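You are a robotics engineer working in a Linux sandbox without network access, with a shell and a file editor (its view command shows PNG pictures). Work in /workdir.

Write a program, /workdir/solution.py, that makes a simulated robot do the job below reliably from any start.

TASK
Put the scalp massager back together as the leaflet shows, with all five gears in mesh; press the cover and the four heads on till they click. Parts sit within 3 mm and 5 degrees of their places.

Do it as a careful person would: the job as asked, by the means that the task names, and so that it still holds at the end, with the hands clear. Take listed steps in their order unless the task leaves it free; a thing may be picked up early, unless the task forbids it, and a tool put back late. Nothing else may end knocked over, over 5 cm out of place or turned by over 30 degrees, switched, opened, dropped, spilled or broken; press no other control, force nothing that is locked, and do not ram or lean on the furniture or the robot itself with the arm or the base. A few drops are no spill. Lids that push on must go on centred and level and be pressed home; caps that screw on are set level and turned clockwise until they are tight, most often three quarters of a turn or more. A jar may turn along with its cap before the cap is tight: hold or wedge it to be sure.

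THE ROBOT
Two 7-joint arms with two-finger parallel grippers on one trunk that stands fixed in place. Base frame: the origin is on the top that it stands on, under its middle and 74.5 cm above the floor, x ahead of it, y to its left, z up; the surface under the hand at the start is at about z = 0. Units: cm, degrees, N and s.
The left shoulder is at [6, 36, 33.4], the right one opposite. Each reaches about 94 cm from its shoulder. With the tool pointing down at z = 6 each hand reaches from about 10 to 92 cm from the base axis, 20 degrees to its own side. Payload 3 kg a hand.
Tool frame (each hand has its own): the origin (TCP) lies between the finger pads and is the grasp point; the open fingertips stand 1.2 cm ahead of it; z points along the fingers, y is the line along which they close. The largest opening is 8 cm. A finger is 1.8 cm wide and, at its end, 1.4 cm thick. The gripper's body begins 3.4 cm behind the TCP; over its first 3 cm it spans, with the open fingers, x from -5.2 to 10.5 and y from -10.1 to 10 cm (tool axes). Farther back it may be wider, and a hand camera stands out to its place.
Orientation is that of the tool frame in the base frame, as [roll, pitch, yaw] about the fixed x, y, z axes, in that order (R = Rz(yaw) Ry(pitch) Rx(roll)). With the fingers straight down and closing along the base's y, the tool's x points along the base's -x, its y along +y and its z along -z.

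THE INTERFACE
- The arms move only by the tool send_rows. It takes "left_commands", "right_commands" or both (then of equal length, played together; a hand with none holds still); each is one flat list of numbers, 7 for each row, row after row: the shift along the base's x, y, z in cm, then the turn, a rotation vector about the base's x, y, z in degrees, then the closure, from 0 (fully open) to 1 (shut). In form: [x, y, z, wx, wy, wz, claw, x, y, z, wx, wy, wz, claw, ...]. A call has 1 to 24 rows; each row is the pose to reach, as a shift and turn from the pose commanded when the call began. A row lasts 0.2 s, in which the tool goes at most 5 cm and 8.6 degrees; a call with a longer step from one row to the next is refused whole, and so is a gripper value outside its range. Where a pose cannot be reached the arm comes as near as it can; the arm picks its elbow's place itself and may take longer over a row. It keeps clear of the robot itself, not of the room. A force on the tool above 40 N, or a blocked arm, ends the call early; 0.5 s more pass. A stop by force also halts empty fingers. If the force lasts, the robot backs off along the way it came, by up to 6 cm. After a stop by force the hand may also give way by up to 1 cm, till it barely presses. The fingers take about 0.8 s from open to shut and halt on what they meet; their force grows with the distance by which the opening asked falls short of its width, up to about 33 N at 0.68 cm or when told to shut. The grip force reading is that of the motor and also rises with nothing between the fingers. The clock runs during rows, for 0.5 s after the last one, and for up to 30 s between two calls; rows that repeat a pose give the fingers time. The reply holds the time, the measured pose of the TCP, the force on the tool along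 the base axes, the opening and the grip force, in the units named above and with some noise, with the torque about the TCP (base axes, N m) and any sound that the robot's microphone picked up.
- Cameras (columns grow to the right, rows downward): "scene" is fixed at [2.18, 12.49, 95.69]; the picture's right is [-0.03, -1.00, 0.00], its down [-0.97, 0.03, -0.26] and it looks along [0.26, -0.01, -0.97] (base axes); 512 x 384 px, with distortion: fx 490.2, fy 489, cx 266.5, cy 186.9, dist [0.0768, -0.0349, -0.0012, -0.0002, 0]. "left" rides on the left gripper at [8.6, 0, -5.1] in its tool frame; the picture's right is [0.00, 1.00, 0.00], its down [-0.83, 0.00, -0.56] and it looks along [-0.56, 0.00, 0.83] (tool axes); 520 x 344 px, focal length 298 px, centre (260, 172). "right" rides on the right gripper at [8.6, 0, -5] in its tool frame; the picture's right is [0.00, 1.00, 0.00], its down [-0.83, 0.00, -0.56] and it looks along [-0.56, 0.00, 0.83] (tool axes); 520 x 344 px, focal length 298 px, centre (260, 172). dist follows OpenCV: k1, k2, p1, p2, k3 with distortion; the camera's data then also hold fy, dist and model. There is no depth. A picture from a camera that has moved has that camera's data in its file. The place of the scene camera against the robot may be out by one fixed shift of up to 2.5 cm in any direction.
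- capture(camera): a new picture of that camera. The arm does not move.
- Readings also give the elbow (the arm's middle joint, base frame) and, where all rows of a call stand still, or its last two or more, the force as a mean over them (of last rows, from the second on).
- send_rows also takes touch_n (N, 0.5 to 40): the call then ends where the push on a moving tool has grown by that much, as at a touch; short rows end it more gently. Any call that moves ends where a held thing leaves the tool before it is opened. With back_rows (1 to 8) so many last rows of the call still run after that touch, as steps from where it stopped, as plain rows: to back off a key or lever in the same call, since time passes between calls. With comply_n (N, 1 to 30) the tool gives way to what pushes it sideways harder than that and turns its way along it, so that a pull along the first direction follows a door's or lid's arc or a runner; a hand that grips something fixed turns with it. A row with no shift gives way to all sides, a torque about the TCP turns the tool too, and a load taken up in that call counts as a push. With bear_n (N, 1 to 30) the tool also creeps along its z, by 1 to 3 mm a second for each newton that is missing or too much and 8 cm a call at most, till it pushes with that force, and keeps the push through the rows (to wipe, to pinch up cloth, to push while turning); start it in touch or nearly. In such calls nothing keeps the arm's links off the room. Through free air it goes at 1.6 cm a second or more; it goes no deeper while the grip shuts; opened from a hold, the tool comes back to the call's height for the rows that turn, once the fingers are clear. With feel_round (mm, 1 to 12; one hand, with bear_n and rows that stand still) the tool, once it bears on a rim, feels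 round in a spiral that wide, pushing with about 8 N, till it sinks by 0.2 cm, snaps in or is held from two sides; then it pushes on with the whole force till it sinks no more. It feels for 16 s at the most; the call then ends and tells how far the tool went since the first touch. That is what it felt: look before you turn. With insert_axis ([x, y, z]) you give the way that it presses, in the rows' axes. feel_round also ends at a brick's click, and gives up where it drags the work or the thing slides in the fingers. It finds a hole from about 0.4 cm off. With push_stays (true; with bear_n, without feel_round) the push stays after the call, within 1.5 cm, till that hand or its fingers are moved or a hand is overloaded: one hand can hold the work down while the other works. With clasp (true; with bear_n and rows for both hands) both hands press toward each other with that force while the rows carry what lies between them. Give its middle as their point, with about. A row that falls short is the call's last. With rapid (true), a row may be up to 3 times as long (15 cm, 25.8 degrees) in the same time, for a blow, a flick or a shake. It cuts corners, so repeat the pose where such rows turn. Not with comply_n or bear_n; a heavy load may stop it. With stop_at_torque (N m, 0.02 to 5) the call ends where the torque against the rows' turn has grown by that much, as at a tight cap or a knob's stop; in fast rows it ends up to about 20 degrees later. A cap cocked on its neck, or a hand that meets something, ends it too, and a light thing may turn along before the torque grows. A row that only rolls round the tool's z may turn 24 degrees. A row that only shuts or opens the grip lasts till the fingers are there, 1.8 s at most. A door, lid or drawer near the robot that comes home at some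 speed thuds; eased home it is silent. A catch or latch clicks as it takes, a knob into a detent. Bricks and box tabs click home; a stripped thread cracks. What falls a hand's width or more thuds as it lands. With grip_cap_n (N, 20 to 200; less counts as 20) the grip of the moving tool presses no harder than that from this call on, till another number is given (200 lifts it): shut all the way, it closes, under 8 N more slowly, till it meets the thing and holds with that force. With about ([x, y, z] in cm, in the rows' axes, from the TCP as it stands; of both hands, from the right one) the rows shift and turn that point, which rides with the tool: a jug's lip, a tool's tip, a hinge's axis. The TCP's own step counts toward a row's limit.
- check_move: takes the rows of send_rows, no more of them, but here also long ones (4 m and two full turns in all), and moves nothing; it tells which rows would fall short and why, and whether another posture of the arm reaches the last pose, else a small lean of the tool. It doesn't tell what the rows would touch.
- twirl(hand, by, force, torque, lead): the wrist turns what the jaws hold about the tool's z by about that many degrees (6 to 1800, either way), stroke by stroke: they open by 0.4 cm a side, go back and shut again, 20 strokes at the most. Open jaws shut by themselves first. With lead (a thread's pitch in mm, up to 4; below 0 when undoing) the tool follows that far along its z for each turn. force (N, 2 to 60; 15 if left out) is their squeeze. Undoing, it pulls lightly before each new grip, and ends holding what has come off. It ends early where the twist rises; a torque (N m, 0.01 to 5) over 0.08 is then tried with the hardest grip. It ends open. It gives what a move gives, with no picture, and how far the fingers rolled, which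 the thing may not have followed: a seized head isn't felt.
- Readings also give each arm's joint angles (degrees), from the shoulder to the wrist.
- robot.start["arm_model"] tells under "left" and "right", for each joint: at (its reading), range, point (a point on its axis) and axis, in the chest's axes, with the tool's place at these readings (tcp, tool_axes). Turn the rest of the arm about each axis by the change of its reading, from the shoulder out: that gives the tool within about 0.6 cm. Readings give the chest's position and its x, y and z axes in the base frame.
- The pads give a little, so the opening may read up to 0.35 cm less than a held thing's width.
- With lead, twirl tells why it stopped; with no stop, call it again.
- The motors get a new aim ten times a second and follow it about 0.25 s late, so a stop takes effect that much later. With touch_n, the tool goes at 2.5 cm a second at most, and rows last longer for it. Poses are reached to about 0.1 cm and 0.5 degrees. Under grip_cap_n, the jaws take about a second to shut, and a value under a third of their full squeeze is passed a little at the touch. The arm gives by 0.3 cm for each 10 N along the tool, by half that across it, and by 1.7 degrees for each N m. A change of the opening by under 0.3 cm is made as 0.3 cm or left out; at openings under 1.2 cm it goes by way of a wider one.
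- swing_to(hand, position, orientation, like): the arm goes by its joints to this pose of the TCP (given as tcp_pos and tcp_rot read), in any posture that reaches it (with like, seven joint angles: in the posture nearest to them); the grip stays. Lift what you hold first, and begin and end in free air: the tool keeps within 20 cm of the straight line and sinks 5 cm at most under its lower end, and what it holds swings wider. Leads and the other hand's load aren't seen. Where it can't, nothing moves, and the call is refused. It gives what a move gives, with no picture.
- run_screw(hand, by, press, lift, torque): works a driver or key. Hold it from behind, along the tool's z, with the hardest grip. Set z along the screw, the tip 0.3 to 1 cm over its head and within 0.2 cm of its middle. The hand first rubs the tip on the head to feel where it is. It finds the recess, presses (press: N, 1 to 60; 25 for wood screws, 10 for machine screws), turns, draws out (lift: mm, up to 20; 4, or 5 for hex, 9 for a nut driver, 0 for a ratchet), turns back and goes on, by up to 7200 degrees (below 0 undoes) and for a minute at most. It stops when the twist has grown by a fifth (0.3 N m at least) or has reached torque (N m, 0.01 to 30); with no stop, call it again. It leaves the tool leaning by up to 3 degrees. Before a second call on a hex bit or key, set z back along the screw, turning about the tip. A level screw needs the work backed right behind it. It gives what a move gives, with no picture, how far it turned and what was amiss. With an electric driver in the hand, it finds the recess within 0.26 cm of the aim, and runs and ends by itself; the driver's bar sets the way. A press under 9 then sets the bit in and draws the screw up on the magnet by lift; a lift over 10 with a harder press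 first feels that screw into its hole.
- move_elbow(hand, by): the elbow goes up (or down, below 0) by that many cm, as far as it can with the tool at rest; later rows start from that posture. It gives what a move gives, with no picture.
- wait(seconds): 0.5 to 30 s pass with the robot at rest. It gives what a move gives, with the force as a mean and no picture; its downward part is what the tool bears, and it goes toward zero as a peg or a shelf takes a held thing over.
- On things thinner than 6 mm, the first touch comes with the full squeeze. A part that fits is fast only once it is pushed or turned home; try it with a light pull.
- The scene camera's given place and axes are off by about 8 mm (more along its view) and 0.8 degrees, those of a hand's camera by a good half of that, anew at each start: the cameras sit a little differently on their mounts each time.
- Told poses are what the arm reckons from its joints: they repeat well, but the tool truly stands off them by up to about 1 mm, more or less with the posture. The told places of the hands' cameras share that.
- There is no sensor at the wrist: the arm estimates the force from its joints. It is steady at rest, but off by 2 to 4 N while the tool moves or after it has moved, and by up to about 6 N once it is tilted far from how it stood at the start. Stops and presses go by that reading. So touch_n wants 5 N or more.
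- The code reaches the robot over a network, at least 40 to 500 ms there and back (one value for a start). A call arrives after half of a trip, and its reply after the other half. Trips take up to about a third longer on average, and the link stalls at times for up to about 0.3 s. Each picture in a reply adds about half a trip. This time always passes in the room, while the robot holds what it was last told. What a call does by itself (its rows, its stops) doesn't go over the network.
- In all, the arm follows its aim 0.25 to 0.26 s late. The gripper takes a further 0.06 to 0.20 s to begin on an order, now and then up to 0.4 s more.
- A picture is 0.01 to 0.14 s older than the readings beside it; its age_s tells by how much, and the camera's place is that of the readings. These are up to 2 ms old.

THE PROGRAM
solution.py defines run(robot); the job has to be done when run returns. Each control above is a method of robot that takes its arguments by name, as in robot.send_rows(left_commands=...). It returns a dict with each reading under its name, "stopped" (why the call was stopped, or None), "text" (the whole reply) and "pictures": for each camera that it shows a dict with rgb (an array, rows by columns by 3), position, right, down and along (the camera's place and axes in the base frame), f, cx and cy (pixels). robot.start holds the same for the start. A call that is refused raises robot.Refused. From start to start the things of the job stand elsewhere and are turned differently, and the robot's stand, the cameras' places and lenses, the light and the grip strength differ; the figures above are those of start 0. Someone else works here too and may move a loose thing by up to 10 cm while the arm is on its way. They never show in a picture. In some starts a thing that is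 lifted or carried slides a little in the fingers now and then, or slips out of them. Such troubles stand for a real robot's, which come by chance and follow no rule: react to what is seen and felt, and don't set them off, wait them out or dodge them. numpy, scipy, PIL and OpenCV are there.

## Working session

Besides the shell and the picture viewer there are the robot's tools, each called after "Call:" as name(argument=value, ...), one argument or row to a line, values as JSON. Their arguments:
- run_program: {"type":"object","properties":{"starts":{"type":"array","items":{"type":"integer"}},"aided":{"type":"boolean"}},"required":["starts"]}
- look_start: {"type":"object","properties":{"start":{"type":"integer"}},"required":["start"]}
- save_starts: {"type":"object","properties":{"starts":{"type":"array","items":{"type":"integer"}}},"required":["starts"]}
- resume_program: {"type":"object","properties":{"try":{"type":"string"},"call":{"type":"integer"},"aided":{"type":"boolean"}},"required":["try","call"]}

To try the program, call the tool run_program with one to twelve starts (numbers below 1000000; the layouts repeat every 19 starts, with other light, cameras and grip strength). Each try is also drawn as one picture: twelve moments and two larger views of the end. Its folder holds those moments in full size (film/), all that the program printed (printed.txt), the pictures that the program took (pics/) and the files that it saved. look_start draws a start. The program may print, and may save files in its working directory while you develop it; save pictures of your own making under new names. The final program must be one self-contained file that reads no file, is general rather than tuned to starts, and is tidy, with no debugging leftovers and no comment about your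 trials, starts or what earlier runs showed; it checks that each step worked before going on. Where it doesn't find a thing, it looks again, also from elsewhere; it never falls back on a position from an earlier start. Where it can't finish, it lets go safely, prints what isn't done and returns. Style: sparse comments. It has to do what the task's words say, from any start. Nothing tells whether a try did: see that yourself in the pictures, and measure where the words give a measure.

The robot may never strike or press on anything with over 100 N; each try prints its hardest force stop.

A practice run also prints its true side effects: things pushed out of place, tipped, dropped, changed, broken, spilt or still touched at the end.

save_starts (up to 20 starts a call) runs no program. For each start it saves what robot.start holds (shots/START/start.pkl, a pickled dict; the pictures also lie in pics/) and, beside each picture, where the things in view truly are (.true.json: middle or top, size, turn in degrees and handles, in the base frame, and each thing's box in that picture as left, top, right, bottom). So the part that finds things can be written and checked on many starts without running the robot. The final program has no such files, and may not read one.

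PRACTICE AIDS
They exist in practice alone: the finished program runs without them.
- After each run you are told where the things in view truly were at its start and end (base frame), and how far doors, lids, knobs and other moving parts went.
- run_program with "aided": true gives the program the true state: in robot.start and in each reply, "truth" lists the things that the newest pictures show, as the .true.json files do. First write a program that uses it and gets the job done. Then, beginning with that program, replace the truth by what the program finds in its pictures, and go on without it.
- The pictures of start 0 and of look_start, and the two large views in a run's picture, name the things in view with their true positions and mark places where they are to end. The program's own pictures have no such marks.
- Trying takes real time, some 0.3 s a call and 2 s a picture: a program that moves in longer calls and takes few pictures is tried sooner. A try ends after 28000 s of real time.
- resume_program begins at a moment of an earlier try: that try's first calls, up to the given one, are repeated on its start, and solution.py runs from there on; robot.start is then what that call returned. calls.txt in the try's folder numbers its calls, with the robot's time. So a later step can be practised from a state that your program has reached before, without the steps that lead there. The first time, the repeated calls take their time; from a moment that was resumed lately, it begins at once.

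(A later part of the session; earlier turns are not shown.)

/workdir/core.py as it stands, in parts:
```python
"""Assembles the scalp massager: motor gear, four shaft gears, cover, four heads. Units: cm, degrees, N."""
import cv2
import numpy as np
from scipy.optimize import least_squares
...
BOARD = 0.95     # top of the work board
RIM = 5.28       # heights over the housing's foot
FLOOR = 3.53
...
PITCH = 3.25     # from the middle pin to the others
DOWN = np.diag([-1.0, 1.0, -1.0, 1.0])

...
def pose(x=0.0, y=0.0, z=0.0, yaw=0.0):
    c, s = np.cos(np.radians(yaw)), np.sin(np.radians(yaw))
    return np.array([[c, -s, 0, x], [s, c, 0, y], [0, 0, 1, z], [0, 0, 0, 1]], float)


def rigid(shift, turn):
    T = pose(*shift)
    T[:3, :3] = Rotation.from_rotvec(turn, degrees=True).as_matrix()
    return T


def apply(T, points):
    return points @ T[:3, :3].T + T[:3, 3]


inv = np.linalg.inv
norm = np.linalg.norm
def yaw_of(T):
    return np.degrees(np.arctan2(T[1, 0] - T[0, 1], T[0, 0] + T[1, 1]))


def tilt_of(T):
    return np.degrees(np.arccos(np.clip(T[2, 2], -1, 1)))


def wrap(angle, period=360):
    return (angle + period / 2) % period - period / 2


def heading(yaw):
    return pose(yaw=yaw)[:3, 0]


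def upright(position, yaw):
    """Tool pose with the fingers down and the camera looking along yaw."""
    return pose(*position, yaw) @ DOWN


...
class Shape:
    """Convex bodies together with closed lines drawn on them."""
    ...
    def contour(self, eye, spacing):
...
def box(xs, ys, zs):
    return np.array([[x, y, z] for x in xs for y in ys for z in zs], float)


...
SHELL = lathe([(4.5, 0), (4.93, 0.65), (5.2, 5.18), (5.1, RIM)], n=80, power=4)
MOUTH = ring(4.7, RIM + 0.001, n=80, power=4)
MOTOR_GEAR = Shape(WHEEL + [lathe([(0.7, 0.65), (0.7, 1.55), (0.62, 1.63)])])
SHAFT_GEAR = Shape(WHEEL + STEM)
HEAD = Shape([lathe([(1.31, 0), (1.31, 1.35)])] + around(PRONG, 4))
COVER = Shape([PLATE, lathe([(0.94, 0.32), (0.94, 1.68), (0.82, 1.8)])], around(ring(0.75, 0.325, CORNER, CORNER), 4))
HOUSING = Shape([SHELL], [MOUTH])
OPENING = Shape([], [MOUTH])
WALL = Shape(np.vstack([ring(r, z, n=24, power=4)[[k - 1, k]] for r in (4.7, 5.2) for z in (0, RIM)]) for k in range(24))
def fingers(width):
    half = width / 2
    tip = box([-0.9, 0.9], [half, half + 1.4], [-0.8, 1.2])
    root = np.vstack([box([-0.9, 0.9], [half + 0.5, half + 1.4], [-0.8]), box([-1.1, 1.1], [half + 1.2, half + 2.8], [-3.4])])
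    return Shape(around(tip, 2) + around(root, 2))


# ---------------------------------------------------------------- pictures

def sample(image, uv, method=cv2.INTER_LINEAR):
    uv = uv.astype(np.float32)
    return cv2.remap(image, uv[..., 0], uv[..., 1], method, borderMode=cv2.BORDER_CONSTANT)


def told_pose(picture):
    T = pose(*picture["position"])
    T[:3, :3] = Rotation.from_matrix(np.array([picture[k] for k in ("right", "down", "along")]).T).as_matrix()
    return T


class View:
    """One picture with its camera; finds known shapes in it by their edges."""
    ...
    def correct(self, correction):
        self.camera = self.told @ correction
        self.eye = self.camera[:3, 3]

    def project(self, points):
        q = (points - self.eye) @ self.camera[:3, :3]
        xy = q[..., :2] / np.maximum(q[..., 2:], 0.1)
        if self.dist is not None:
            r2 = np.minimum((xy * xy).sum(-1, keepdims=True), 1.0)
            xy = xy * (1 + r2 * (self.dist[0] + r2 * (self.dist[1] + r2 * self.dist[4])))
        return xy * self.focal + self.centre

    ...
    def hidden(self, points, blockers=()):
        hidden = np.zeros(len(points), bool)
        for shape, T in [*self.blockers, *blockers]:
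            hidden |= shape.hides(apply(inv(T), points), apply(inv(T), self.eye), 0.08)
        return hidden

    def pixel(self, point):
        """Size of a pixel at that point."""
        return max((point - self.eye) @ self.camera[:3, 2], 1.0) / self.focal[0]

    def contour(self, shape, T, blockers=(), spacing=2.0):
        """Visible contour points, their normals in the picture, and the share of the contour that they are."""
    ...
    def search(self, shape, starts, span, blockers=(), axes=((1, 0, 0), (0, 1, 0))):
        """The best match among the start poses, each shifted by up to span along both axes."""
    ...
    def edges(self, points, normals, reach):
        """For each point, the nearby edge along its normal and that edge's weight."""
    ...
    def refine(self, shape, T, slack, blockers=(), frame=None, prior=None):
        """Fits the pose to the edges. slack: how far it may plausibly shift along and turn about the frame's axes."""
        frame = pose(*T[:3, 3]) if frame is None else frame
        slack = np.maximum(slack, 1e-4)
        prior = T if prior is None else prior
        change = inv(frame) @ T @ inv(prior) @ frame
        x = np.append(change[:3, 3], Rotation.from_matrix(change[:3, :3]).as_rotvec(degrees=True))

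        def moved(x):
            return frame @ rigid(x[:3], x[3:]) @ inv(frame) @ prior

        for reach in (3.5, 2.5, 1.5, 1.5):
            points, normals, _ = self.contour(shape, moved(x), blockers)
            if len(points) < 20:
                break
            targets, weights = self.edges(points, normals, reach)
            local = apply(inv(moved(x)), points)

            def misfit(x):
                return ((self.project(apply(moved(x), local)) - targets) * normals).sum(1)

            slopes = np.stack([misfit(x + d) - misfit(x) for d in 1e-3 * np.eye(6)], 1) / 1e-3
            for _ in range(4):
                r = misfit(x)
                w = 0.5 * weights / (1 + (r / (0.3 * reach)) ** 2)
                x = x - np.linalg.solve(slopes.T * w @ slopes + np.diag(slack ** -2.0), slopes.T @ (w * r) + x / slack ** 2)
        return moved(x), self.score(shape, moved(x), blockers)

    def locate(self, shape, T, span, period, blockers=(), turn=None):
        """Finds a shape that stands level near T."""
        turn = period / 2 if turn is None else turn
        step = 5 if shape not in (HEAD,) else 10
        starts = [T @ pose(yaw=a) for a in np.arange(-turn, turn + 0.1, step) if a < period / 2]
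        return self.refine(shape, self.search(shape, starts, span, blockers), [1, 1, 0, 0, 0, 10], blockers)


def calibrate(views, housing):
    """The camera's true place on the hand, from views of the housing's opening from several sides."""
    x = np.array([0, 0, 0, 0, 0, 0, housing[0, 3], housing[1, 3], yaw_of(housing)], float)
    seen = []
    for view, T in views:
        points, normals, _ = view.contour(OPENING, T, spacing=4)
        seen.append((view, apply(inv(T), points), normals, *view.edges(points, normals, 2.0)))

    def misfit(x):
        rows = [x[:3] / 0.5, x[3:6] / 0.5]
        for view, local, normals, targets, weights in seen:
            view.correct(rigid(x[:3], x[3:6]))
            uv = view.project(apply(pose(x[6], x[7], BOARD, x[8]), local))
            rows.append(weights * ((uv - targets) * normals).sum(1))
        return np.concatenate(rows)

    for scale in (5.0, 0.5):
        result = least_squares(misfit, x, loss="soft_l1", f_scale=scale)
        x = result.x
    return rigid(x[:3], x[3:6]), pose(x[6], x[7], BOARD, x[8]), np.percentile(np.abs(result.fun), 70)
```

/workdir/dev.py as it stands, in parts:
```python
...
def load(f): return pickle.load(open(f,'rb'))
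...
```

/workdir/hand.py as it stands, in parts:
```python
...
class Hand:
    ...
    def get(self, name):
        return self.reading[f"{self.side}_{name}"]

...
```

View /workdir/pics/v1.png

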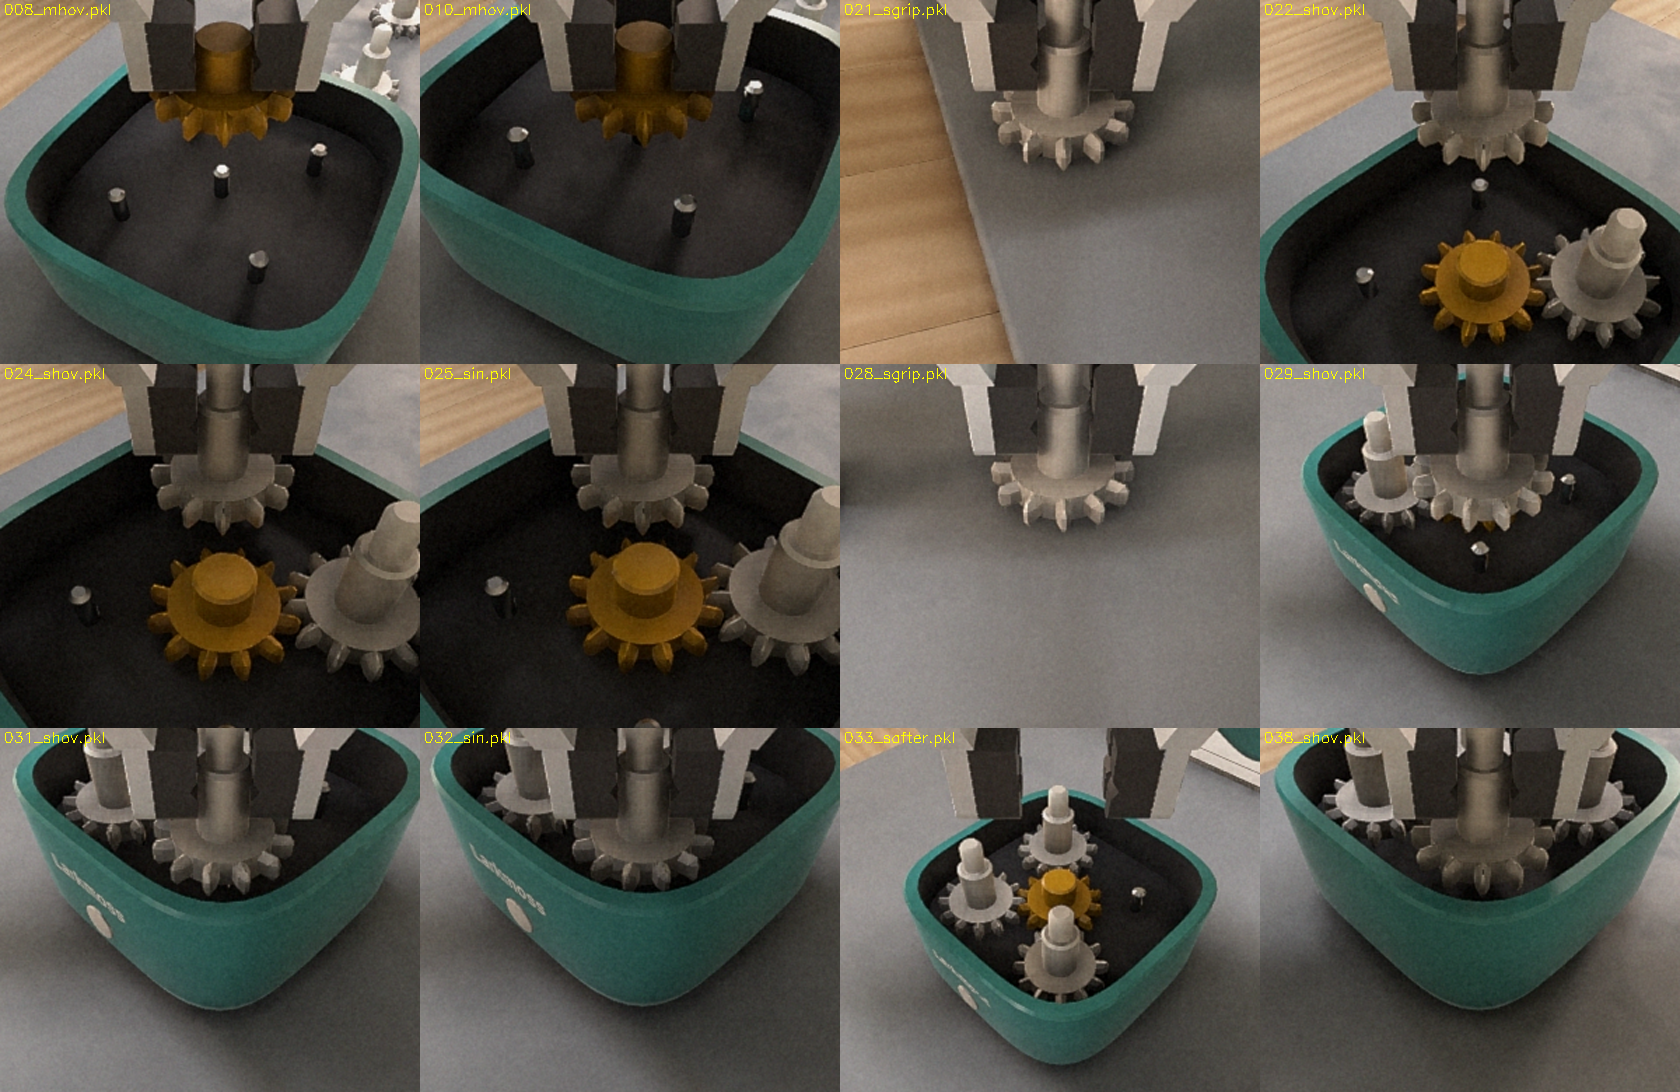

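```bash
cd /workdir; cp core.py core_old.py; python3 - <<'EOF'
s=open('core.py').read()
s=s[:s.index('def calibrate(')]
s=s.replace('import cv2\n','from dataclasses import dataclass\n\nimport cv2\n')
s=s.replace("""HOUSING = Shape([SHELL], [MOUTH])
""","""LID = Shape([c + [0, 0, RIM] for c in COVER.clouds], [c + [0, 0, RIM] for c in COVER.loops])
HOUSING = Shape([SHELL], [MOUTH])
""")
s=s.replace("""# ---------------------------------------------------------------- pictures
""",'''@dataclass(frozen=True)
class Kind:
    name: str
    shape: Shape
    colour: str
    period: float       # its symmetry about the upright
    radius: float
    height: float
    width: float = 0    # where the fingers take it
    grasp: float = 0    # height of the TCP over its foot
    entry: float = 0    # how far over its seat it meets its pin or peg
    snaps: bool = False


BODY = Kind("housing", HOUSING, "teal", 90, 6.0, RIM)
MOTOR = Kind("motor gear", MOTOR_GEAR, "yellow", 30, 1.8, 1.63, 1.4, 2.03, 1.11)
SHAFT = Kind("shaft gear", SHAFT_GEAR, "white", 30, 1.8, 3.45, 1.3, 2.55, 1.11)
TOP = Kind("cover", COVER, "white", 90, 6.0, 1.8, 1.88, 1.72, 1.72, True)
PRONGS = Kind("head", HEAD, "pink", 90, 1.35, 2.83, 2.62, 1.6, 1.07, True)


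# ---------------------------------------------------------------- pictures
''')
a=s.index("    def locate(")
s=s[:a]+'''    def locate(self, shape, T, span, period=0, blockers=()):
        """Finds a shape that stands level near T, at any yaw within the period."""
        turns = np.arange(-period / 2, period / 2, 5 if period < 90 else 7.5) if period else [0]
        T = self.search(shape, [T @ pose(yaw=a) for a in turns], span, blockers)
        return self.refine(shape, T, [1, 1, 0, 0, 0, 10], blockers)

    def ground(self, uv, z):
        ray = self.camera[:3, :3] @ np.append((uv - self.centre) / self.focal, 1)
        return self.eye + ray * (z - self.eye[2]) / min(ray[2], -0.05)

    def blobs(self, kind, z):
        """Places where a patch of about the kind's colour and size lies at that height."""
        r, g, b = cv2.split(cv2.GaussianBlur(self.rgb.astype(np.float32), (0, 0), 1.2))
        tint = {"teal": np.minimum(g, b) - r, "yellow": np.minimum(r, g) - b,
                "pink": r - g - np.maximum(g - b, 0)}.get(kind.colour)
        if tint is None:
            tint, levels = np.minimum(np.minimum(r, g), b), np.geomspace(50, 250, 28)
        else:
            tint, levels = tint / (r + g + b + 30), np.arange(0.08, 0.36, 0.03)
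        found = []
        for level in levels:
            _, _, boxes, _ = cv2.connectedComponentsWithStats((tint > level).astype(np.uint8))
            for left, top, w, h, area in boxes[1:][boxes[1:, 4] > 60]:
                point = self.ground(np.array([left + w / 2, top + h / 2]), z + kind.height / 2)
                size = np.array([w, h]) * self.pixel(point) / (2 * kind.radius)
                if 0.6 < size.max() < 1.7 and size.min() > 0.3 and area > 0.15 * w * h:
                    found.append(point[:2])
        places = []
        while found:
            near = norm(np.array(found)[:, None] - found, axis=2) < 0.6 * kind.radius
            group = near[near.sum(1).argmax()]
            if group.sum() > 1:
                places.append(np.median(np.array(found)[group], axis=0))
            found = [p for p, taken in zip(found, group) if not taken]
        return places

'''
open('core.py','w').write(s)
EOF
cat > t4.py <<'EOF'
from core import *
from dev import *
import json,sys
def mk(r):
    T=r['told']; v=View(dict(rgb=r['rgb'],position=T[:3,3],right=T[:3,0],down=T[:3,1],along=T[:3,2],f=F,cx=260,cy=172),r['C']); v.tool=r['tool']; v.blockers=[(fingers(r['w']),v.tool)]; return v
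F=json.load(open('runs/010_start0/pics/000_right.json'))['f']
if __name__=='__main__':
  for k in (1,3,4,5,6,7,8,9,10,11):
    tr=load(f'shots/{k}/start.pkl')['truth'] if 'truth' in load(f'shots/{k}/start.pkl') else json.load(open(glob.glob(f'shots/{k}/pics/*scene.true.json')[0]))
    v=mk(load(f'runs/016_start{k}/00{sys.argv[1]}_survey.pkl')); out=[]; t=time.time()
    for kind in (BODY,MOTOR,SHAFT,TOP,PRONGS):
        res=[]
        for p in v.blobs(kind,BOARD):
            T,s=v.locate(kind.shape,pose(*p,BOARD),1+.3*kind.radius,kind.period); res.append((round(s,2),int(T[0,3])))
        out.append(kind.name[:2]+' '+' '.join(f'{s}@{x}' for s,x in sorted(res)[::-1][:7])+f' n{len(res)}')
    print(k,' | '.join(out),round(time.time()-t,1))
EOF
export OMP_NUM_THREADS=1 OPENBLAS_NUM_THREADS=1; cat runs/010_start0/pics/000_right.json | head -c 500; echo; python3 t4.py 0
```

```text
{"position": [45.4, 1.02, 37.34], "right": [-0.0007, 1.0, 0.0011], "down": [0.8269, -0.0001, 0.5623], "along": [0.5623, 0.0012, -0.8269], "f": 297.7, "cx": 260.0, "cy": 172.0, "age_s": 0.048}
1 ho 0.83@35 n1 | mo 0.31@29 n1 | sh 0.39@37 0.39@37 0.32@45 0.32@45 -0.0@30 n5 | co 0.86@45 0.32@61 0.28@65 0.24@67 0.23@69 0.18@65 0.16@62 n7 | he 0.52@27 0.51@34 0.49@34 0.48@27 0.44@67 0.39@71 0.36@72 n15 1.1
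3 ho 0.72@34 0.35@59 n2 | mo 0.39@29 n1 | sh 0.34@44 0.34@37 0.34@37 0.31@44 -0.03@73 n5 | co 0.8@44 n1 | he 0.58@27 0.56@34 0.54@34 0.51@27 0.42@69 0.4@76 0.38@72 n16 0.8
4 ho 0.81@31 0.32@57 n2 | mo 0.39@23 n1 | sh 0.41@30 0.36@39 0.35@38 0.34@31 -0.02@26 n5 | co 0.86@43 0.45@33 0.25@59 n3 | he 0.58@26 0.56@33 0.54@32 0.54@25 0.43@61 0.41@75 0.41@64 n15 1.0
5 ho 0.86@34 n1 | mo 0.39@29 n1 | sh 0.37@44 0.37@37 0.36@37 0.33@44 0.16@72 -0.01@29 n6 | co 0.83@44 n1 | he 0.6@34 0.58@27 0.58@27 0.55@34 0.42@66 0.38@69 0.35@72 n16 0.8
6 ho 0.81@32 n1 | mo 0.33@25 n1 | sh 0.35@32 0.33@40 0.31@39 0.28@33 0.08@27 -0.04@27 n6 | co 0.87@44 0.53@74 0.47@35 0.23@65 0.17@62 n5 | he 0.61@34 0.57@27 0.55@33 0.53@26 0.46@76 0.41@69 0.4@62 n14 1.1
7 ho 0.82@32 n1 | mo 0.35@26 n1 | sh 0.4@34 0.38@33 0.37@41 0.36@41 0.14@76 n5 | co 0.86@44 0.48@35 0.24@68 0.2@63 n4 | he 0.54@26 0.52@33 0.52@33 0.49@26 0.38@67 0.36@58 0.35@75 n15 1.0
8 ho 0.84@34 n1 | mo 0.33@28 n1 | sh 0.4@36 0.36@36 0.34@44 0.31@44 0.13@18 0.02@28 n6 | co 0.87@44 0.48@36 0.13@65 0.13@65 n4 | he 0.55@33 0.51@26 0.49@33 0.45@26 0.37@65 0.37@58 0.35@73 n16 1.0
9 ho 0.85@30 n1 | mo 0.41@23 n1 | sh 0.4@31 0.39@38 0.39@30 0.36@39 0.1@18 -0.04@25 n6 | co 0.87@43 0.5@33 0.28@58 n3 | he 0.58@32 0.57@25 0.56@32 0.54@25 0.43@74 0.42@62 0.4@61 n16 1.0
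10 ho 0.82@32 0.34@57 n2 | mo 0.31@25 n1 | sh 0.39@41 0.38@33 0.37@33 0.33@40 0.07@24 0.0@69 -0.01@26 n7 | co 0.86@43 0.43@35 0.13@65 0.06@65 n4 | he 0.53@32 0.53@25 0.5@32 0.49@25 0.36@66 0.34@63 0.33@57 n16 1.2
11 ho 0.84@32 0.36@59 n2 | mo 0.36@25 n1 | sh 0.41@32 0.37@40 0.37@33 0.35@40 -0.06@27 n5 | co 0.86@44 0.49@34 0.19@63 0.17@63 n4 | he 0.58@27 0.55@34 0.52@26 0.51@33 0.4@57 0.37@63 0.36@73 n16 1.1
```

```bash
cd /workdir; cp hand.py hand_old.py; python3 - <<'EOF'
s=open('core.py').read()
a=s.index('@dataclass'); b=s.index('# ---------------------------------------------------------------- pictures')
s=s[:a]+'''@dataclass(frozen=True)
class Kind:
    name: str
    shape: Shape
    colour: str
    match: float        # least score of a sighting
    period: float       # its symmetry about the upright
    radius: float
    height: float
    width: float = 0    # where the fingers take it
    grasp: float = 0    # height of the TCP over its foot
    entry: float = 0    # how far over its seat it meets its pin or peg
    catch: float = 0    # how far over its seat its catch begins


BODY = Kind("housing", HOUSING, "teal", 0.5, 90, 6.0, RIM)
MOTOR = Kind("motor gear", MOTOR_GEAR, "yellow", 0.22, 30, 1.8, 1.63, 1.4, 2.03, 1.11)
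SHAFT = Kind("shaft gear", SHAFT_GEAR, "white", 0.22, 30, 1.8, 3.45, 1.3, 2.55, 1.11)
TOP = Kind("cover", COVER, "white", 0.55, 90, 6.0, 1.8, 1.88, 1.72, 1.72, 0.2)
PRONGS = Kind("head", HEAD, "pink", 0.35, 90, 1.35, 2.83, 2.62, 1.6, 1.07, 0.6)


'''+s[b:]
s=s.replace("DOWN = np.diag","TRAVEL = 13.0    # the TCP's height on its way\nDOWN = np.diag")
s+='''    def white_wall(self, frame):
        """Where, going along the frame's x, the surface ends at something white: the leaflet's foot."""
        ahead = np.arange(7, 40, 0.25)
        grid = np.stack(np.meshgrid(ahead, np.linspace(-12, 12, 25), [0.0], indexing="ij"), -1)[:, :, 0]
        level = np.log(np.median(sample(self.rgb, self.project(apply(frame, grid))).min(2), axis=1) + 20)
        rise = level[4:] - level[:-4]
        return frame @ pose(ahead[np.argmax(rise > min(0.15, 0.8 * rise.max())) + 4])


def calibrate(views, shape, housing):
    """The camera's true place on the hand, from views of the housing from several sides."""
    x = np.array([0, 0, 0, 0, 0, 0, housing[0, 3], housing[1, 3], yaw_of(housing)], float)
    seen = []
    for view, T in views:
        points, normals, _ = view.contour(shape, T, spacing=4)
        seen.append((view, apply(inv(T), points), normals, *view.edges(points, normals, 2.0)))

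    def misfit(x):
        rows = [x[:6] / 0.5]
        for view, local, normals, targets, weights in seen:
            view.correct(rigid(x[:3], x[3:6]))
            uv = view.project(apply(pose(x[6], x[7], housing[2, 3], x[8]), local))
            rows.append(weights * ((uv - targets) * normals).sum(1))
        return np.concatenate(rows)

    for scale in (5.0, 0.5):
        result = least_squares(misfit, x, loss="soft_l1", f_scale=scale)
        x = result.x
    return rigid(x[:3], x[3:6]), pose(x[6], x[7], housing[2, 3], x[8]), np.percentile(np.abs(result.fun), 70)


'''
open('core.py','w').write(s)
EOF
cat > hand.py <<'EOF'
# ---------------------------------------------------------------- arms

class Setback(Exception):
    """A step that went wrong and may be tried again."""


class Hand:
    def __init__(self, robot, side):
        self.robot, self.side = robot, side
        self.sign = 1 if side == "left" else -1
        self.reading = robot.start
        self.mount = inv(self.tool) @ told_pose(robot.start["pictures"][side])
        self.correction = None
        self.aim = self.tool
        self.closure = 0.0
        self.kind = None      # what it holds
        self.held = None      # the pose of that in the tool's frame
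        self.snapped = False

    def get(self, name):
        return self.reading[f"{self.side}_{name}"]

    @property
    def tool(self):
        T = pose(*self.get("tcp_pos"))
        T[:3, :3] = Rotation.from_euler("xyz", self.get("tcp_rot"), degrees=True).as_matrix()
        return T

    @property
    def width(self):
        return self.get("gripper_width")

    @property
    def force(self):
        return np.array(self.get("contact_force"), float)

    def yaw(self, T):
        """The yaw of a tool pose, counted within the wrist's range."""
        return wrap(yaw_of(T @ DOWN) + 105 * self.sign) - 105 * self.sign

    def command(self, rows):
        return {f"{self.side}_commands": [float(v) for row in rows for v in (*row, self.closure)]}

    def reaches(self, *poses):
        rows = [(*(T[:3, 3] - self.aim[:3, 3]), 0, 0, self.yaw(T) - self.yaw(self.aim)) for T in poses]
        return "short" not in self.robot.check_move(**self.command(rows))["text"]

    def send(self, poses, pushing=False, **options):
        """Runs the poses as rows; tells whether it came to the last one."""
        rows = [(*(T[:3, 3] - self.aim[:3, 3]), *turn_of(T @ inv(self.aim))) for T in poses]
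        self.reading = self.robot.send_rows(**self.command(rows), **options)
        self.snapped |= any(sound in str(self.reading.get("heard")) for sound in ("snap", "click"))
        astray = "out of reach" in self.reading["text"] or (not pushing and distance(self.tool, poses[-1]) > 0.5)
        done = not (self.reading["stopped"] or astray)
        self.aim = poses[-1] if done else self.tool
        log_send(self, poses, options, done)  #DBG
        if self.kind and self.width < self.kind.width - 0.6:
            name, self.kind = self.kind.name, None
            raise Setback(f"the {name} slipped out of the fingers")
        return done

    def move(self, goal, speed=3.0, **options):
        """Straight to the pose, easing in and out; speed in cm per row."""
        start = self.aim
        yaws = [self.yaw(T) for T in (start, goal)]
        leans = [turn_of(pose(yaw=-a) @ T @ DOWN) for a, T in zip(yaws, (start, goal))]
        shift = goal[:3, 3] - start[:3, 3]
        rows = max(norm(shift) / speed, (abs(yaws[1] - yaws[0]) + norm(leans[1] - leans[0])) / 8)
        weights = np.ones(int(np.ceil(rows)) + 1)
        weights[[0, -1]] = 0.5
        poses = [pose(*(start[:3, 3] + k * shift), yaws[0] + k * (yaws[1] - yaws[0]))
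                 @ rigid([0, 0, 0], leans[0] + k * (leans[1] - leans[0])) @ DOWN
                 for k in [*np.cumsum(weights) / weights.sum(), 1.0]]
        return all(self.send(call, **options) for call in np.array_split(np.array(poses), (len(poses) + 23) // 24))

    def go(self, goal, speed=3.0, **options):
        if not self.move(goal, speed, **options):
            raise Setback(f"the {self.side} hand was held up on its way")

    def rise(self, z):
        for _ in range(3):
            if self.tool[2, 3] < z - 0.5:
                self.move(pose(z=z - self.aim[2, 3]) @ self.aim, 2.0)

    def travel(self, goal):
        self.rise(min(TRAVEL, goal[2, 3]))
        self.go(goal)

    def grip(self, width):
        self.kind = None
        self.closure = 1 - width / 8
        self.send([self.aim] * 3, pushing=True)

    def look(self):
        picture = self.robot.capture(camera=self.side)["pictures"][self.side]
        view = View(picture, np.eye(4) if self.correction is None else self.correction)
        view.tool = view.told @ inv(self.mount)
        view.blockers = [(fingers(self.width), view.tool)]
        log_view(self, view)  #DBG
        return view


EOF
cat > job.py <<'EOF'
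# ---------------------------------------------------------------- the job

LOOKOUTS = [(22, 15, 0), (25, 27, 10), (25, 2, -10), (30, 12, 0), (36, 15, 0)]
HULL = np.vstack([box([-3, 3], np.linspace(-10, 10, 11), [3.4]), box([-10.5, -8, -5.5, 5.2], [-2.5, 0, 2.5], [3.4])])


def clearance(tool, width, obstacles):
    """How far the hand keeps from upright cylinders, each given as x, y, radius and top."""
    half = width / 2
    tips = [box([-0.9, 0.9], [-half - y, half + y], [z]) for y, z in ((0, -1.2), (1.4, -1.2), (2.1, 1), (2.8, 3.4))]
    points = apply(tool @ DOWN, np.vstack([HULL, *tips]))
    gaps = [np.maximum(norm(points[:, :2] - [x, y], axis=1) - radius, points[:, 2] - top).min()
            for x, y, radius, top in obstacles]
    return min(gaps), points


class Job:
    def __init__(self, robot):
        self.hands = [Hand(robot, "right"), Hand(robot, "left")]
        self.hand = self.hands[0]
        self.housing = None
        self.leaflet = None
        self.loose = []     # kind and pose of what lies about
        self.fitted = []    # kind and pose, in the housing's frame, of what is in place

    # ---- seeing

    @property
    def covered(self):
        return any(kind is TOP for kind, _ in self.fitted)

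    @property
    def mark(self):
        return LID if self.covered else OPENING

    def built(self, housing, without=None):
        """What stands in and on the housing and may hide something."""
        return [(kind.shape, housing @ seat) for kind, seat in self.fitted if kind is not TOP and seat is not without]

    def survey(self, wanted):
        """Finds the housing and the loose parts, from several places if need be."""
        hand = self.hand
        housing, self.loose = None, []
        for x, y, yaw in LOOKOUTS:
            goal = upright([x, y, 28], yaw)
            hand.rise(TRAVEL)
            if not hand.reaches(goal) or not hand.move(goal):
                continue
            view = hand.look()
            if hand.kind:
                view.blockers.append((hand.kind.shape, view.tool @ hand.held))
            if housing is None:
                housing = self.find_housing(view)
            if housing is None:
                continue
            self.housing = housing
            if self.leaflet is None:
                self.leaflet = view.white_wall(housing)
            view.blockers += [(HOUSING, housing), *self.built(housing)]
            for kind in (MOTOR, SHAFT, TOP, PRONGS):
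                self.find_parts(view, kind)
            log('survey', vec(housing), 'leaflet', vec(self.leaflet), [(k.name[0], *T[:2, 3].round(1).tolist()) for k, T in self.loose])  #DBG
            if hand.kind or any(kind is wanted for kind, _ in self.loose):
                return
        raise Setback(f"no {'housing' if housing is None else wanted.name} is to be seen")

    def in_front(self, point):
        return self.leaflet is None or apply(inv(self.leaflet), np.append(point, 0))[0] < 0

    def find_housing(self, view):
        best, found = BODY.match, None
        for place in filter(self.in_front, view.blobs(BODY, BOARD)):
            T, _ = view.locate(LID if self.covered else HOUSING, pose(*place, BOARD), 5, 90)
            T, score = view.refine(self.mark, T, [1, 1, 0, 0, 0, 10], self.built(T))
            if score > best:
                best, found = score, T
        if found is None:
            return None
        before = 0 if self.housing is None else yaw_of(self.housing)
        return pose(*found[:3, 3], before + wrap(yaw_of(found) - before, 90))

    def find_parts(self, view, kind):
        for place in filter(self.in_front, view.blobs(kind, BOARD)):
            T, score = view.locate(kind.shape, pose(*place, BOARD), 1 + 0.3 * kind.radius, kind.period)
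            others = [self.housing, *(P for _, P in self.loose)]
            if score > kind.match and min(norm(T[:2, 3] - P[:2, 3]) for P in others) > 2.5:
                self.loose.append((kind, T))

    def sight_housing(self, view):
        blockers = self.built(self.housing)
        if self.hand.kind:
            blockers.append((self.hand.kind.shape, view.tool @ self.hand.held))
        T, score = view.locate(self.mark, self.housing, 1.0, 0, blockers)
        log('   housing', vec(T), round(score, 2))  #DBG
        if score < (0.35 if self.covered else 0.6):
            raise Setback("the housing is not where it was")
        self.housing = T

    def sight_held(self, view):
        hand = self.hand
        kind, before = hand.kind, view.tool @ hand.held
        turns = np.arange(-kind.period / 2, kind.period / 2, 5)
        start = view.search(kind.shape, [before @ pose(yaw=a) for a in turns], 0.5)
        T, score = view.refine(kind.shape, start, [0.5, 0.5, 0, 0, 0, 10], frame=start)
        free, better = view.refine(kind.shape, T, [0.5, 0.5, 0.5, 5, 5, 10], frame=T)  #DBG
        hand.held = inv(view.tool) @ T
        log('   held', vec(DOWN @ hand.held), round(score, 2), 'free', vec(inv(T) @ free), round(better, 2), 'w', hand.width)  #DBG
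        if score < 0.7 * kind.match:
            raise Setback(f"the {kind.name} is not seen to sit well in the fingers")

    def calibrate(self):
        hand, views = self.hand, []
        for yaw, aside in ((0, 3), (0, -3), (70, 0), (140, 0)):
            yaw *= -hand.sign
            hand.travel(upright([*(self.housing[:2, 3] + aside * heading(yaw + 90)[:2]), TRAVEL], yaw))
            view = hand.look()
            view.blockers += self.built(self.housing)
            T = view.search(self.mark, [self.housing], 2)
            for _ in range(2):
                T, score = view.refine(self.mark, T, [1, 1, 0.5, 0.5, 0.5, 10])
            if score < (0.4 if self.covered else 0.6):
                raise Setback("the housing is not where it was")
            views.append((view, T))
        correction, housing, error = calibrate(views, self.mark, pose(*T[:2, 3], self.housing[2, 3], yaw_of(T)))
        log('cal', hand.side, vec(correction), vec(housing), round(error, 2))  #DBG
        if error > 0.5 or norm(correction[:3, 3]) > 1.5:
            raise Setback("the views of the housing do not agree")
        hand.correction, self.housing = correction, housing

    # ---- arms

    def park(self, hand):
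        hand.rise(TRAVEL)
        if hand.side == "left":
            hand.move(upright([40, 36, 30], 0))
        hand.move(upright([32, 58 if hand.side == "left" else -25, 35], 0))

    def clear_the_view(self):
        for hand in self.hands[::-1]:
            hand.rise(36)
            hand.move(upright([32, 58 if hand.side == "left" else 15, 36], 0))

    def use(self, hand):
        if hand is not self.hand:
            self.park(self.hand)
            self.hand = hand
            if hand.side == "left":
                hand.go(upright([40, 36, 30], 0))

    # ---- taking a part

    def obstacles(self, without=None):
        top = RIM + 3.5 if self.covered else FLOOR + 3.5 if len(self.fitted) > 1 else RIM
        foot = self.housing[2, 3]
        return [(*self.housing[:2, 3], 6.0, foot + RIM + 0.3 * self.covered), (*self.housing[:2, 3], 4.6, foot + top),
                *((*T[:2, 3], kind.radius, T[2, 3] + kind.height) for kind, T in self.loose if T is not without)]

    def stance(self, hand, kind, seat):
        """The tool's yaw at the seat: the fingers close across the line to the middle."""
        across = 0 if kind is TOP else 135 if kind is MOTOR else -hand.sign * np.degrees(np.arctan2(seat[1, 3], seat[0, 3])) % 180
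        return yaw_of(self.housing) - hand.sign * across

    def grasp_yaw(self, hand, kind, part, seat):
        """A yaw that the arm reaches and that keeps the hand clear, or None."""
        stance = self.stance(hand, kind, seat)
        ideal = stance + yaw_of(part) - yaw_of(self.housing @ seat)
        choices = []
        for turn in np.arange(0, 360, 7.5):
            tool = upright(part[:3, 3] + [0, 0, kind.grasp], ideal + turn)
            gap, points = clearance(tool, kind.width + 2, self.obstacles(part))
            gap = min(gap, 1 - apply(inv(self.leaflet), points)[:, 0].max(), 1.5)
            mismatch = abs(wrap(turn, kind.period)) * (0.3 if kind is TOP else 0.03)
            if -35 < -hand.sign * hand.yaw(tool) < 230 and gap > 0:
                choices.append((mismatch + 0.002 * abs(hand.yaw(tool) - stance) - gap, hand.yaw(tool)))
        outward = part[:3, 3] - [6, 36 * hand.sign, part[2, 3]]
        for _, yaw in sorted(choices)[:16]:
            margins = [part[:3, 3] + k * outward / norm(outward) + [0, 0, kind.grasp] for k in (-0.7, 0.7)]
            if hand.reaches(upright([*part[:2, 3], TRAVEL], yaw), *(upright(p, yaw) for p in margins)):
                return yaw
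        return None

    def fetch(self, kind, seat):
        parts = [T for k, T in self.loose if k is kind]
        if not parts:
            raise Setback(f"no {kind.name} is in sight")
        part = min(parts, key=lambda T: distance(T, self.housing))
        for hand in self.hands:
            self.use(hand)
            yaw = self.grasp_yaw(hand, kind, part, seat)
            if yaw is not None:
                break
        else:
            raise Setback(f"neither hand can get at the {kind.name}")
        if hand.correction is None:
            self.calibrate()
        log(kind.name, hand.side, vec(part), 'yaw', round(yaw))  #DBG
        self.loose = [(k, T) for k, T in self.loose if T is not part]
        hand.closure = 1 - (kind.width + 2) / 8
        hand.travel(upright([*part[:2, 3], TRAVEL], yaw))
        for span, over in ((1.5, 2.6), (0.7, 0)):
            view = hand.look()
            found, score = view.locate(kind.shape, part, span, kind.period, [(HOUSING, self.housing)])
            log('   found', vec(found), round(score, 2))  #DBG
            if score < kind.match:
                raise Setback(f"the {kind.name} is not where it was")
            yaw += wrap(yaw_of(found) - yaw_of(part), kind.period)
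            part = found
            goal = upright(part[:3, 3] + [0, 0, kind.grasp + over], yaw)
            lag = hand.aim[:3, 3] - view.tool[:3, 3] if over == 0 else np.zeros(3)
            hand.go(pose(*lag) @ goal, 0.5, touch_n=8)
        hand.grip(0)
        if abs(hand.width - kind.width + 0.12) > 0.25:
            hand.grip(kind.width + 2)
            raise Setback(f"the fingers did not close on the {kind.name}")
        view = hand.look()
        offset = inv(view.tool) @ part
        hand.kind, hand.held = kind, DOWN @ pose(-offset[0, 3], 0, -offset[2, 3], yaw_of(DOWN @ offset))
        self.origin = part
        self.sight_held(view)

    # ---- fitting it

    def over_seat(self, seat, height):
        """The tool's pose that has the held part that high over the seat."""
        hand = self.hand
        target = pose(z=height) @ self.housing @ seat
        off = self.stance(hand, hand.kind, seat) - yaw_of(target @ inv(hand.held) @ DOWN)
        return target @ pose(yaw=off - wrap(off, hand.kind.period)) @ inv(hand.held)

    def hover(self, seat, height, tolerance):
        """Lines the held part up over its seat by sight; gives the tool's true pose there."""
        hand = self.hand
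        lag = np.zeros(3)
        for _ in range(4):
            hand.go(pose(*lag) @ self.over_seat(seat, height), 2.5)
            view = hand.look()
            self.sight_held(view)
            self.sight_housing(view)
            goal = self.over_seat(seat, height)
            log('   hover', height, 'off', vec(pose(*-goal[:3, 3]) @ view.tool @ inv(goal) @ pose(*goal[:3, 3])))  #DBG
            if distance(goal, view.tool) < tolerance and norm(turn_of(goal @ inv(view.tool))) < 8 * tolerance:
                return view.tool
            lag = hand.aim[:3, 3] - view.tool[:3, 3]
        raise Setback(f"the {hand.kind.name} could not be lined up")

    def wiggle(self, radius):
        """Circles under a light push, so that a part that stands on an edge finds its way."""
        hand = self.hand
        twist = 0 if hand.kind is PRONGS else 1.5 if hand.kind is TOP else 6
        hand.send([pose(*radius * np.sin(np.pi * t) * heading(900 * t)[:2], -0.3) @ hand.aim @ pose(yaw=twist * np.sin(4 * np.pi * t))
                   for t in np.linspace(0, 1, 22)], pushing=True)

    def press(self):
        hand = self.hand
        rest = hand.force
        for _ in range(25):
            push = hand.force - rest
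            if hand.snapped or push[2] > 33:
                break
            hand.send([pose(*np.clip(0.01 * push[:2], -0.06, 0.06), -0.16) @ hand.aim] * 3, pushing=True)
        log('   press', push.round(1), hand.snapped, hand.tool[:3, 3].round(2))  #DBG
        if hand.snapped and push[2] < 30:
            hand.send([pose(z=-0.15) @ hand.aim] * 3, pushing=True)

    def insert(self, kind, seat):
        hand = self.hand
        hand.rise(self.over_seat(seat, kind.entry + 2.5)[2, 3])
        self.hover(seat, kind.entry + 2.5, 0.6)
        tool = self.hover(seat, kind.entry + 0.4, 0.25)
        goal = self.over_seat(seat, 0)
        home = hand.tool[2, 3] + goal[2, 3] - tool[2, 3]
        hand.snapped = False
        hand.go(pose(*(hand.aim[:3, 3] - tool[:3, 3])) @ pose(z=kind.entry + 0.2) @ goal, 0.5)
        for radius in (0.12, 0.2, 0.3, 0):
            hand.move(pose(z=home - 0.4 - hand.aim[2, 3]) @ hand.aim, 0.15, touch_n=6, pushing=True)
            log('   down', round(hand.tool[2, 3] - home, 2), hand.tool[:3, 3].round(2))  #DBG
            if hand.tool[2, 3] - home < kind.catch + 0.2:
                break
            if not radius:
                raise Setback(f"the {kind.name} does not go down")
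            self.wiggle(radius)
        if kind.catch:
            self.press()
        hand.move(pose(*(hand.tool[:3, 3] - hand.aim[:3, 3])) @ hand.aim, pushing=True)
        if kind.catch and not hand.snapped:
            raise Setback(f"the {kind.name} did not click")
        hand.grip(kind.width + 0.6)
        hand.rise(TRAVEL)

    def inspect(self, kind, seat):
        """Checks by sight that the part sits in its place."""
        view = self.hand.look()
        blockers = self.built(self.housing) + ([] if kind.catch else [(WALL, self.housing)])
        view.blockers.append((kind.shape, self.housing @ seat))
        if kind is not TOP:
            self.sight_housing(view)
        view.blockers.pop()
        T, _ = view.locate(kind.shape, self.housing @ seat, 0.6, kind.period, blockers)
        T, score = view.refine(kind.shape, T, [0.5, 0.5, 0.3, 3, 3, 10], blockers)
        off = inv(self.housing @ seat) @ T
        log('   inspect', vec(off), round(score, 2))  #DBG
        if score < kind.match or norm(off[:3, 3]) > 0.4 or tilt_of(off) > 5:
            raise Setback(f"the {kind.name} does not sit in its place")
        self.fitted.append((kind, seat @ pose(yaw=wrap(yaw_of(off), kind.period))))

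    def seat(self, kind, corner):
        place = PITCH * heading(45 + 90 * corner)[:2]
        if kind is SHAFT:
            last, T = self.fitted[-1]
            return pose(*place, FLOOR, 15 - yaw_of(T) if last is MOTOR else yaw_of(T))
        return {MOTOR: pose(z=FLOOR), TOP: pose(z=RIM), PRONGS: pose(*place, RIM + 0.65)}[kind]

    def fit(self, kind, corner):
        fresh = self.housing is not None
        for _ in range(6):
            try:
                if not fresh:
                    if not self.hand.kind:
                        self.use(self.hands[0])
                        self.hand.closure = 0.0
                    self.survey(kind)
                if self.hand.correction is None:
                    self.calibrate()
                seat = self.seat(kind, corner)
                if not self.hand.kind:
                    self.fetch(kind, seat)
                self.insert(kind, seat)
                self.inspect(kind, seat)
                return True
            except Setback as setback:
                print(f"Trying again: {setback}.")
                fresh = False
        return False


STEPS = [(MOTOR, 0), *((SHAFT, k) for k in range(4)), (TOP, 0), *((PRONGS, k) for k in range(4))]


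def run(robot):
    job = Job(robot)
    job.clear_the_view()
    for done, (kind, corner) in enumerate(STEPS):
        if not job.fit(kind, corner):
            print("Not fitted:", ", ".join(kind.name for kind, _ in STEPS[done:]))
            break
    else:
        print("The massager is assembled.")
    job.park(job.hand)
EOF
cat > dbg.py <<'EOF'


import pickle, sys
np.set_printoptions(suppress=True, linewidth=220, precision=2)
_log = open('log.txt', 'w'); _n = [0, 0]
def vec(T): return np.round(np.r_[T[:3, 3], turn_of(T)], 2)
def log(*a):
    _print(*a, file=_log); _log.flush()
_print = print
def print(*a):
    _print(*a); log('!!!', *a)
def log_send(h, poses, options, done):
    odd = [l[:130] for l in h.reading['text'].split('\n') if l.startswith(('heard', 'stopped')) or 'out of reach' in l]
    odd = [l for l in odd if 'as much as was asked' not in l]
    if odd or (not done and 'pushing' not in options and 'touch_n' not in options) or (not done and options.get('touch_n') == 8):
        log('   >', h.side, h.reading['clock'], 'at', h.tool[:3, 3], 'for', poses[-1][:3, 3], 'w', h.width, odd)
def log_view(h, v):
    _n[0] += 1; tag = sys._getframe(2).f_code.co_name
    pickle.dump(dict(rgb=v.rgb, told=v.told, tool=v.tool, C=np.eye(4) if h.correction is None else h.correction, w=h.width,
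                     kind=h.kind and h.kind.name, held=h.held), open(f'{_n[0]:03d}_{tag}.pkl', 'wb'))
    log(f'  [{_n[0]} {tag} t={h.reading["clock"]}]')
EOF
python3 - <<'EOF'
s=open('core.py').read()
s=s.replace('''def tilt_of(T):''','''def turn_of(T):
    return Rotation.from_matrix(T[:3, :3]).as_rotvec(degrees=True)


def distance(A, B):
    return norm(A[:3, 3] - B[:3, 3])


def tilt_of(T):''').replace("Rotation.from_matrix(change[:3, :3]).as_rotvec(degrees=True)","turn_of(change)")
open('core.py','w').write(s)
EOF
cat > build.sh <<'EOF'
#!/bin/bash
cd /workdir
if [ "$1" = final ]; then cat core.py hand.py job.py | grep -v '#DBG' > solution.py; else cat core.py hand.py job.py dbg.py $2 > solution.py; fi
python3 -m py_compile solution.py && wc -l solution.py
EOF
chmod +x build.sh; ./build.sh
cat > t5.py <<'EOF'
from t4 import *
for k in (1,3,4,5,6,7,8,9,10,11):
    v=mk(load(f'runs/016_start{k}/000_survey.pkl'))
    T,s=max((v.locate(HOUSING,pose(*p,BOARD),5,90) for p in v.blobs(BODY,BOARD)),key=lambda r:r[1])
    T=pose(*T[:3,3],wrap(yaw_of(T),90)); print(k,vec(T),round(s,2),(inv(T)@v.white_wall(T))[0,3])
EOF
OMP_NUM_THREADS=1 python3 t5.py
```

```text
873 solution.py
1 [35.219 13.989  0.95   0.     0.    -0.871] 0.83 8.25
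3 [34.969 14.889  0.95   0.     0.    -1.012] 0.72 9.0
4 [31.123 15.373  0.95   0.     0.     7.294] 0.81 9.749999999999993
5 [34.83  14.703  0.95   0.     0.    -1.124] 0.86 8.0
6 [32.579 14.614  0.95   0.     0.     5.446] 0.81 8.75
7 [32.742 14.587  0.95   0.     0.     2.719] 0.82 8.000000000000007
8 [34.154 14.446  0.95   0.     0.    -0.173] 0.84 20.000000000000007
9 [30.994 15.624  0.95   0.     0.     6.015] 0.85 9.25
10 [32.035 14.802  0.95   0.     0.     2.625] 0.82 9.750000000000007
11 [32.508 14.501  0.95   0.     0.     5.463] 0.84 9.000000000000007
```

```bash
cd /workdir; python3 - <<'EOF'
s=open('core.py').read()
a=s.index('    def white_wall'); b=s.index('def calibrate(')
s=s[:a]+'''    def white_wall(self, frame):
        """Where, going along the frame's x, the surface ends at something white: the leaflet's foot."""
        ahead = np.arange(7, 40, 0.25)
        points = apply(frame, box(ahead, np.linspace(-14, 14, 29), [0]))
        white = sample(self.rgb, self.project(points)[None])[0].min(1)
        white = np.ma.masked_array(white, self.hidden(points)).reshape(len(ahead), -1)
        level = np.log(np.ma.median(white, axis=1).filled(255) + 20)
        rise = level[4:] - level[:-4]
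        return frame @ pose(ahead[np.argmax(rise > min(0.15, 0.8 * rise.max())) + 3])


'''+s[b:]
open('core.py','w').write(s)
s=open('job.py').read()
s=s.replace('''            if self.leaflet is None:
                self.leaflet = view.white_wall(housing)
            view.blockers += [(HOUSING, housing), *self.built(housing)]
''','''            view.blockers += [(HOUSING, housing), *self.built(housing)]
            if self.leaflet is None:
                self.leaflet = view.white_wall(housing)
''')
open('job.py','w').write(s)
EOF
sed -i 's/T=pose(\*T\[:3,3\],wrap(yaw_of(T),90));/T=pose(*T[:3,3],wrap(yaw_of(T),90)); v.blockers.append((HOUSING,T));/' t5.py; OMP_NUM_THREADS=1 python3 t5.py; ./build.sh
```

```text
1 [35.219 13.989  0.95   0.     0.    -0.871] 0.83 20.000000000000007
3 [34.969 14.889  0.95   0.     0.    -1.012] 0.72 19.25
4 [31.123 15.373  0.95   0.     0.     7.294] 0.81 19.75
5 [34.83  14.703  0.95   0.     0.    -1.124] 0.86 19.750000000000007
6 [32.579 14.614  0.95   0.     0.     5.446] 0.81 19.250000000000007
7 [32.742 14.587  0.95   0.     0.     2.719] 0.82 20.0
8 [34.154 14.446  0.95   0.     0.    -0.173] 0.84 19.750000000000007
9 [30.994 15.624  0.95   0.     0.     6.015] 0.85 19.500000000000007
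10 [32.035 14.802  0.95   0.     0.     2.625] 0.82 19.75
11 [32.508 14.501  0.95   0.     0.     5.463] 0.84 19.750000000000007
875 solution.py
```

Call:
run_program(
  starts=[0,1],
)

```text
start 0: the program ran to its end; ended at 564 s after 307 calls; force stops 0; side effects: none; picture: runs/017_start0/film.png
truly, at the start (base frame, cm): scalp massager middle [28.7, 15.2, 3.6], turned -86.0 degrees; motor gear middle [22.0, 26.3, 1.7], turned -79.0 degrees; shaft gear middle [29.9, 27.8, 2.7], turned -86.0 degrees; shaft gear middle [29.4, 35.3, 2.7], turned -75.0 degrees; shaft gear middle [37.4, 28.3, 2.7], turned -64.0 degrees; shaft gear middle [36.8, 35.8, 2.7], turned -53.0 degrees; gear cover middle [40.3, 0.0, 1.8], turned -82.0 degrees; massage head middle [22.6, 2.3, 2.3], turned -86.0 degrees; massage head middle [23.1, -4.7, 2.3], turned -66.0 degrees; massage head middle [29.6, 2.8, 2.3], turned -46.0 degrees; massage head middle [30.0, -4.2, 2.3], turned -26.0 degrees; leaflet middle [57.5, 17.2, 14.2], turned -86.0 degrees; work board middle [41.2, 16.1, 0.5], turned -86.0 degrees
truly, at the end (base frame, cm): scalp massager middle [28.9, 15.7, 3.6], turned -86.0 degrees; shaft gear middle [31.3, 13.5, 6.3], turned 49.0 degrees; gear cover middle [28.9, 15.7, 7.2], turned -86.0 degrees; massage head middle [26.5, 17.8, 8.4], turned 4.0 degrees; massage head middle [25.9, 1.2, 2.3], turned -85.0 degrees; massage head middle [31.1, 18.1, 8.4], turned -86.0 degrees; massage head middle [26.8, 13.2, 8.4], turned 5.0 degrees
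Trying again: the head slipped out of the fingers.
Trying again: no housing is to be seen.
Trying again: no housing is to be seen.
Trying again: no housing is to be seen.
Trying again: no housing is to be seen.
Trying again: no housing is to be seen.
Not fitted: head

start 1: the program ran to its end; ended at 60 s after 35 calls; force stops 0; side effects: none; picture: runs/017_start1/film.png
truly, at the start (base frame, cm): scalp massager middle [35.2, 14.4, 3.6], turned -91.0 degrees; motor gear middle [29.4, 26.0, 1.7], turned -84.0 degrees; shaft gear middle [37.4, 26.9, 2.7], turned -91.0 degrees; shaft gear middle [37.5, 34.4, 2.7], turned -80.0 degrees; shaft gear middle [44.9, 26.8, 2.7], turned -69.0 degrees; shaft gear middle [45.0, 34.3, 2.7], turned -58.0 degrees; gear cover middle [45.5, -1.8, 1.8], turned -87.0 degrees; massage head middle [28.0, 2.0, 2.3], turned -91.0 degrees; massage head middle [27.9, -5.0, 2.3], turned -71.0 degrees; massage head middle [35.0, 1.9, 2.3], turned -51.0 degrees; massage head middle [34.9, -5.1, 2.3], turned -31.0 degrees; leaflet middle [64.1, 13.9, 14.2], turned -91.0 degrees; work board middle [47.7, 14.2, 0.5], turned -91.0 degrees
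truly, at the end (base frame, cm): scalp massager middle [35.2, 14.4, 3.6], turned -91.0 degrees; motor gear middle [29.4, 26.0, 1.7], turned -84.0 degrees; shaft gear middle [37.4, 26.9, 2.7], turned -91.0 degrees; shaft gear middle [37.5, 34.4, 2.7], turned -80.0 degrees; shaft gear middle [44.9, 26.8, 2.7], turned -69.0 degrees; shaft gear middle [45.0, 34.3, 2.7], turned -58.0 degrees; gear cover middle [45.5, -1.8, 1.8], turned -87.0 degrees; massage head middle [28.0, 2.0, 2.3], turned -91.0 degrees; massage head middle [27.9, -5.0, 2.3], turned -71.0 degrees; massage head middle [35.0, 1.9, 2.3], turned -51.0 degrees; massage head middle [34.9, -5.1, 2.3], turned -31.0 degrees
Trying again: the housing is not where it was.
Trying again: the housing is not where it was.
Trying again: the housing is not where it was.
Trying again: the housing is not where it was.
Trying again: the housing is not where it was.
Trying again: the housing is not where it was.
Not fitted: motor gear, shaft gear, shaft gear, shaft gear, shaft gear, cover, head, head, head, head
```

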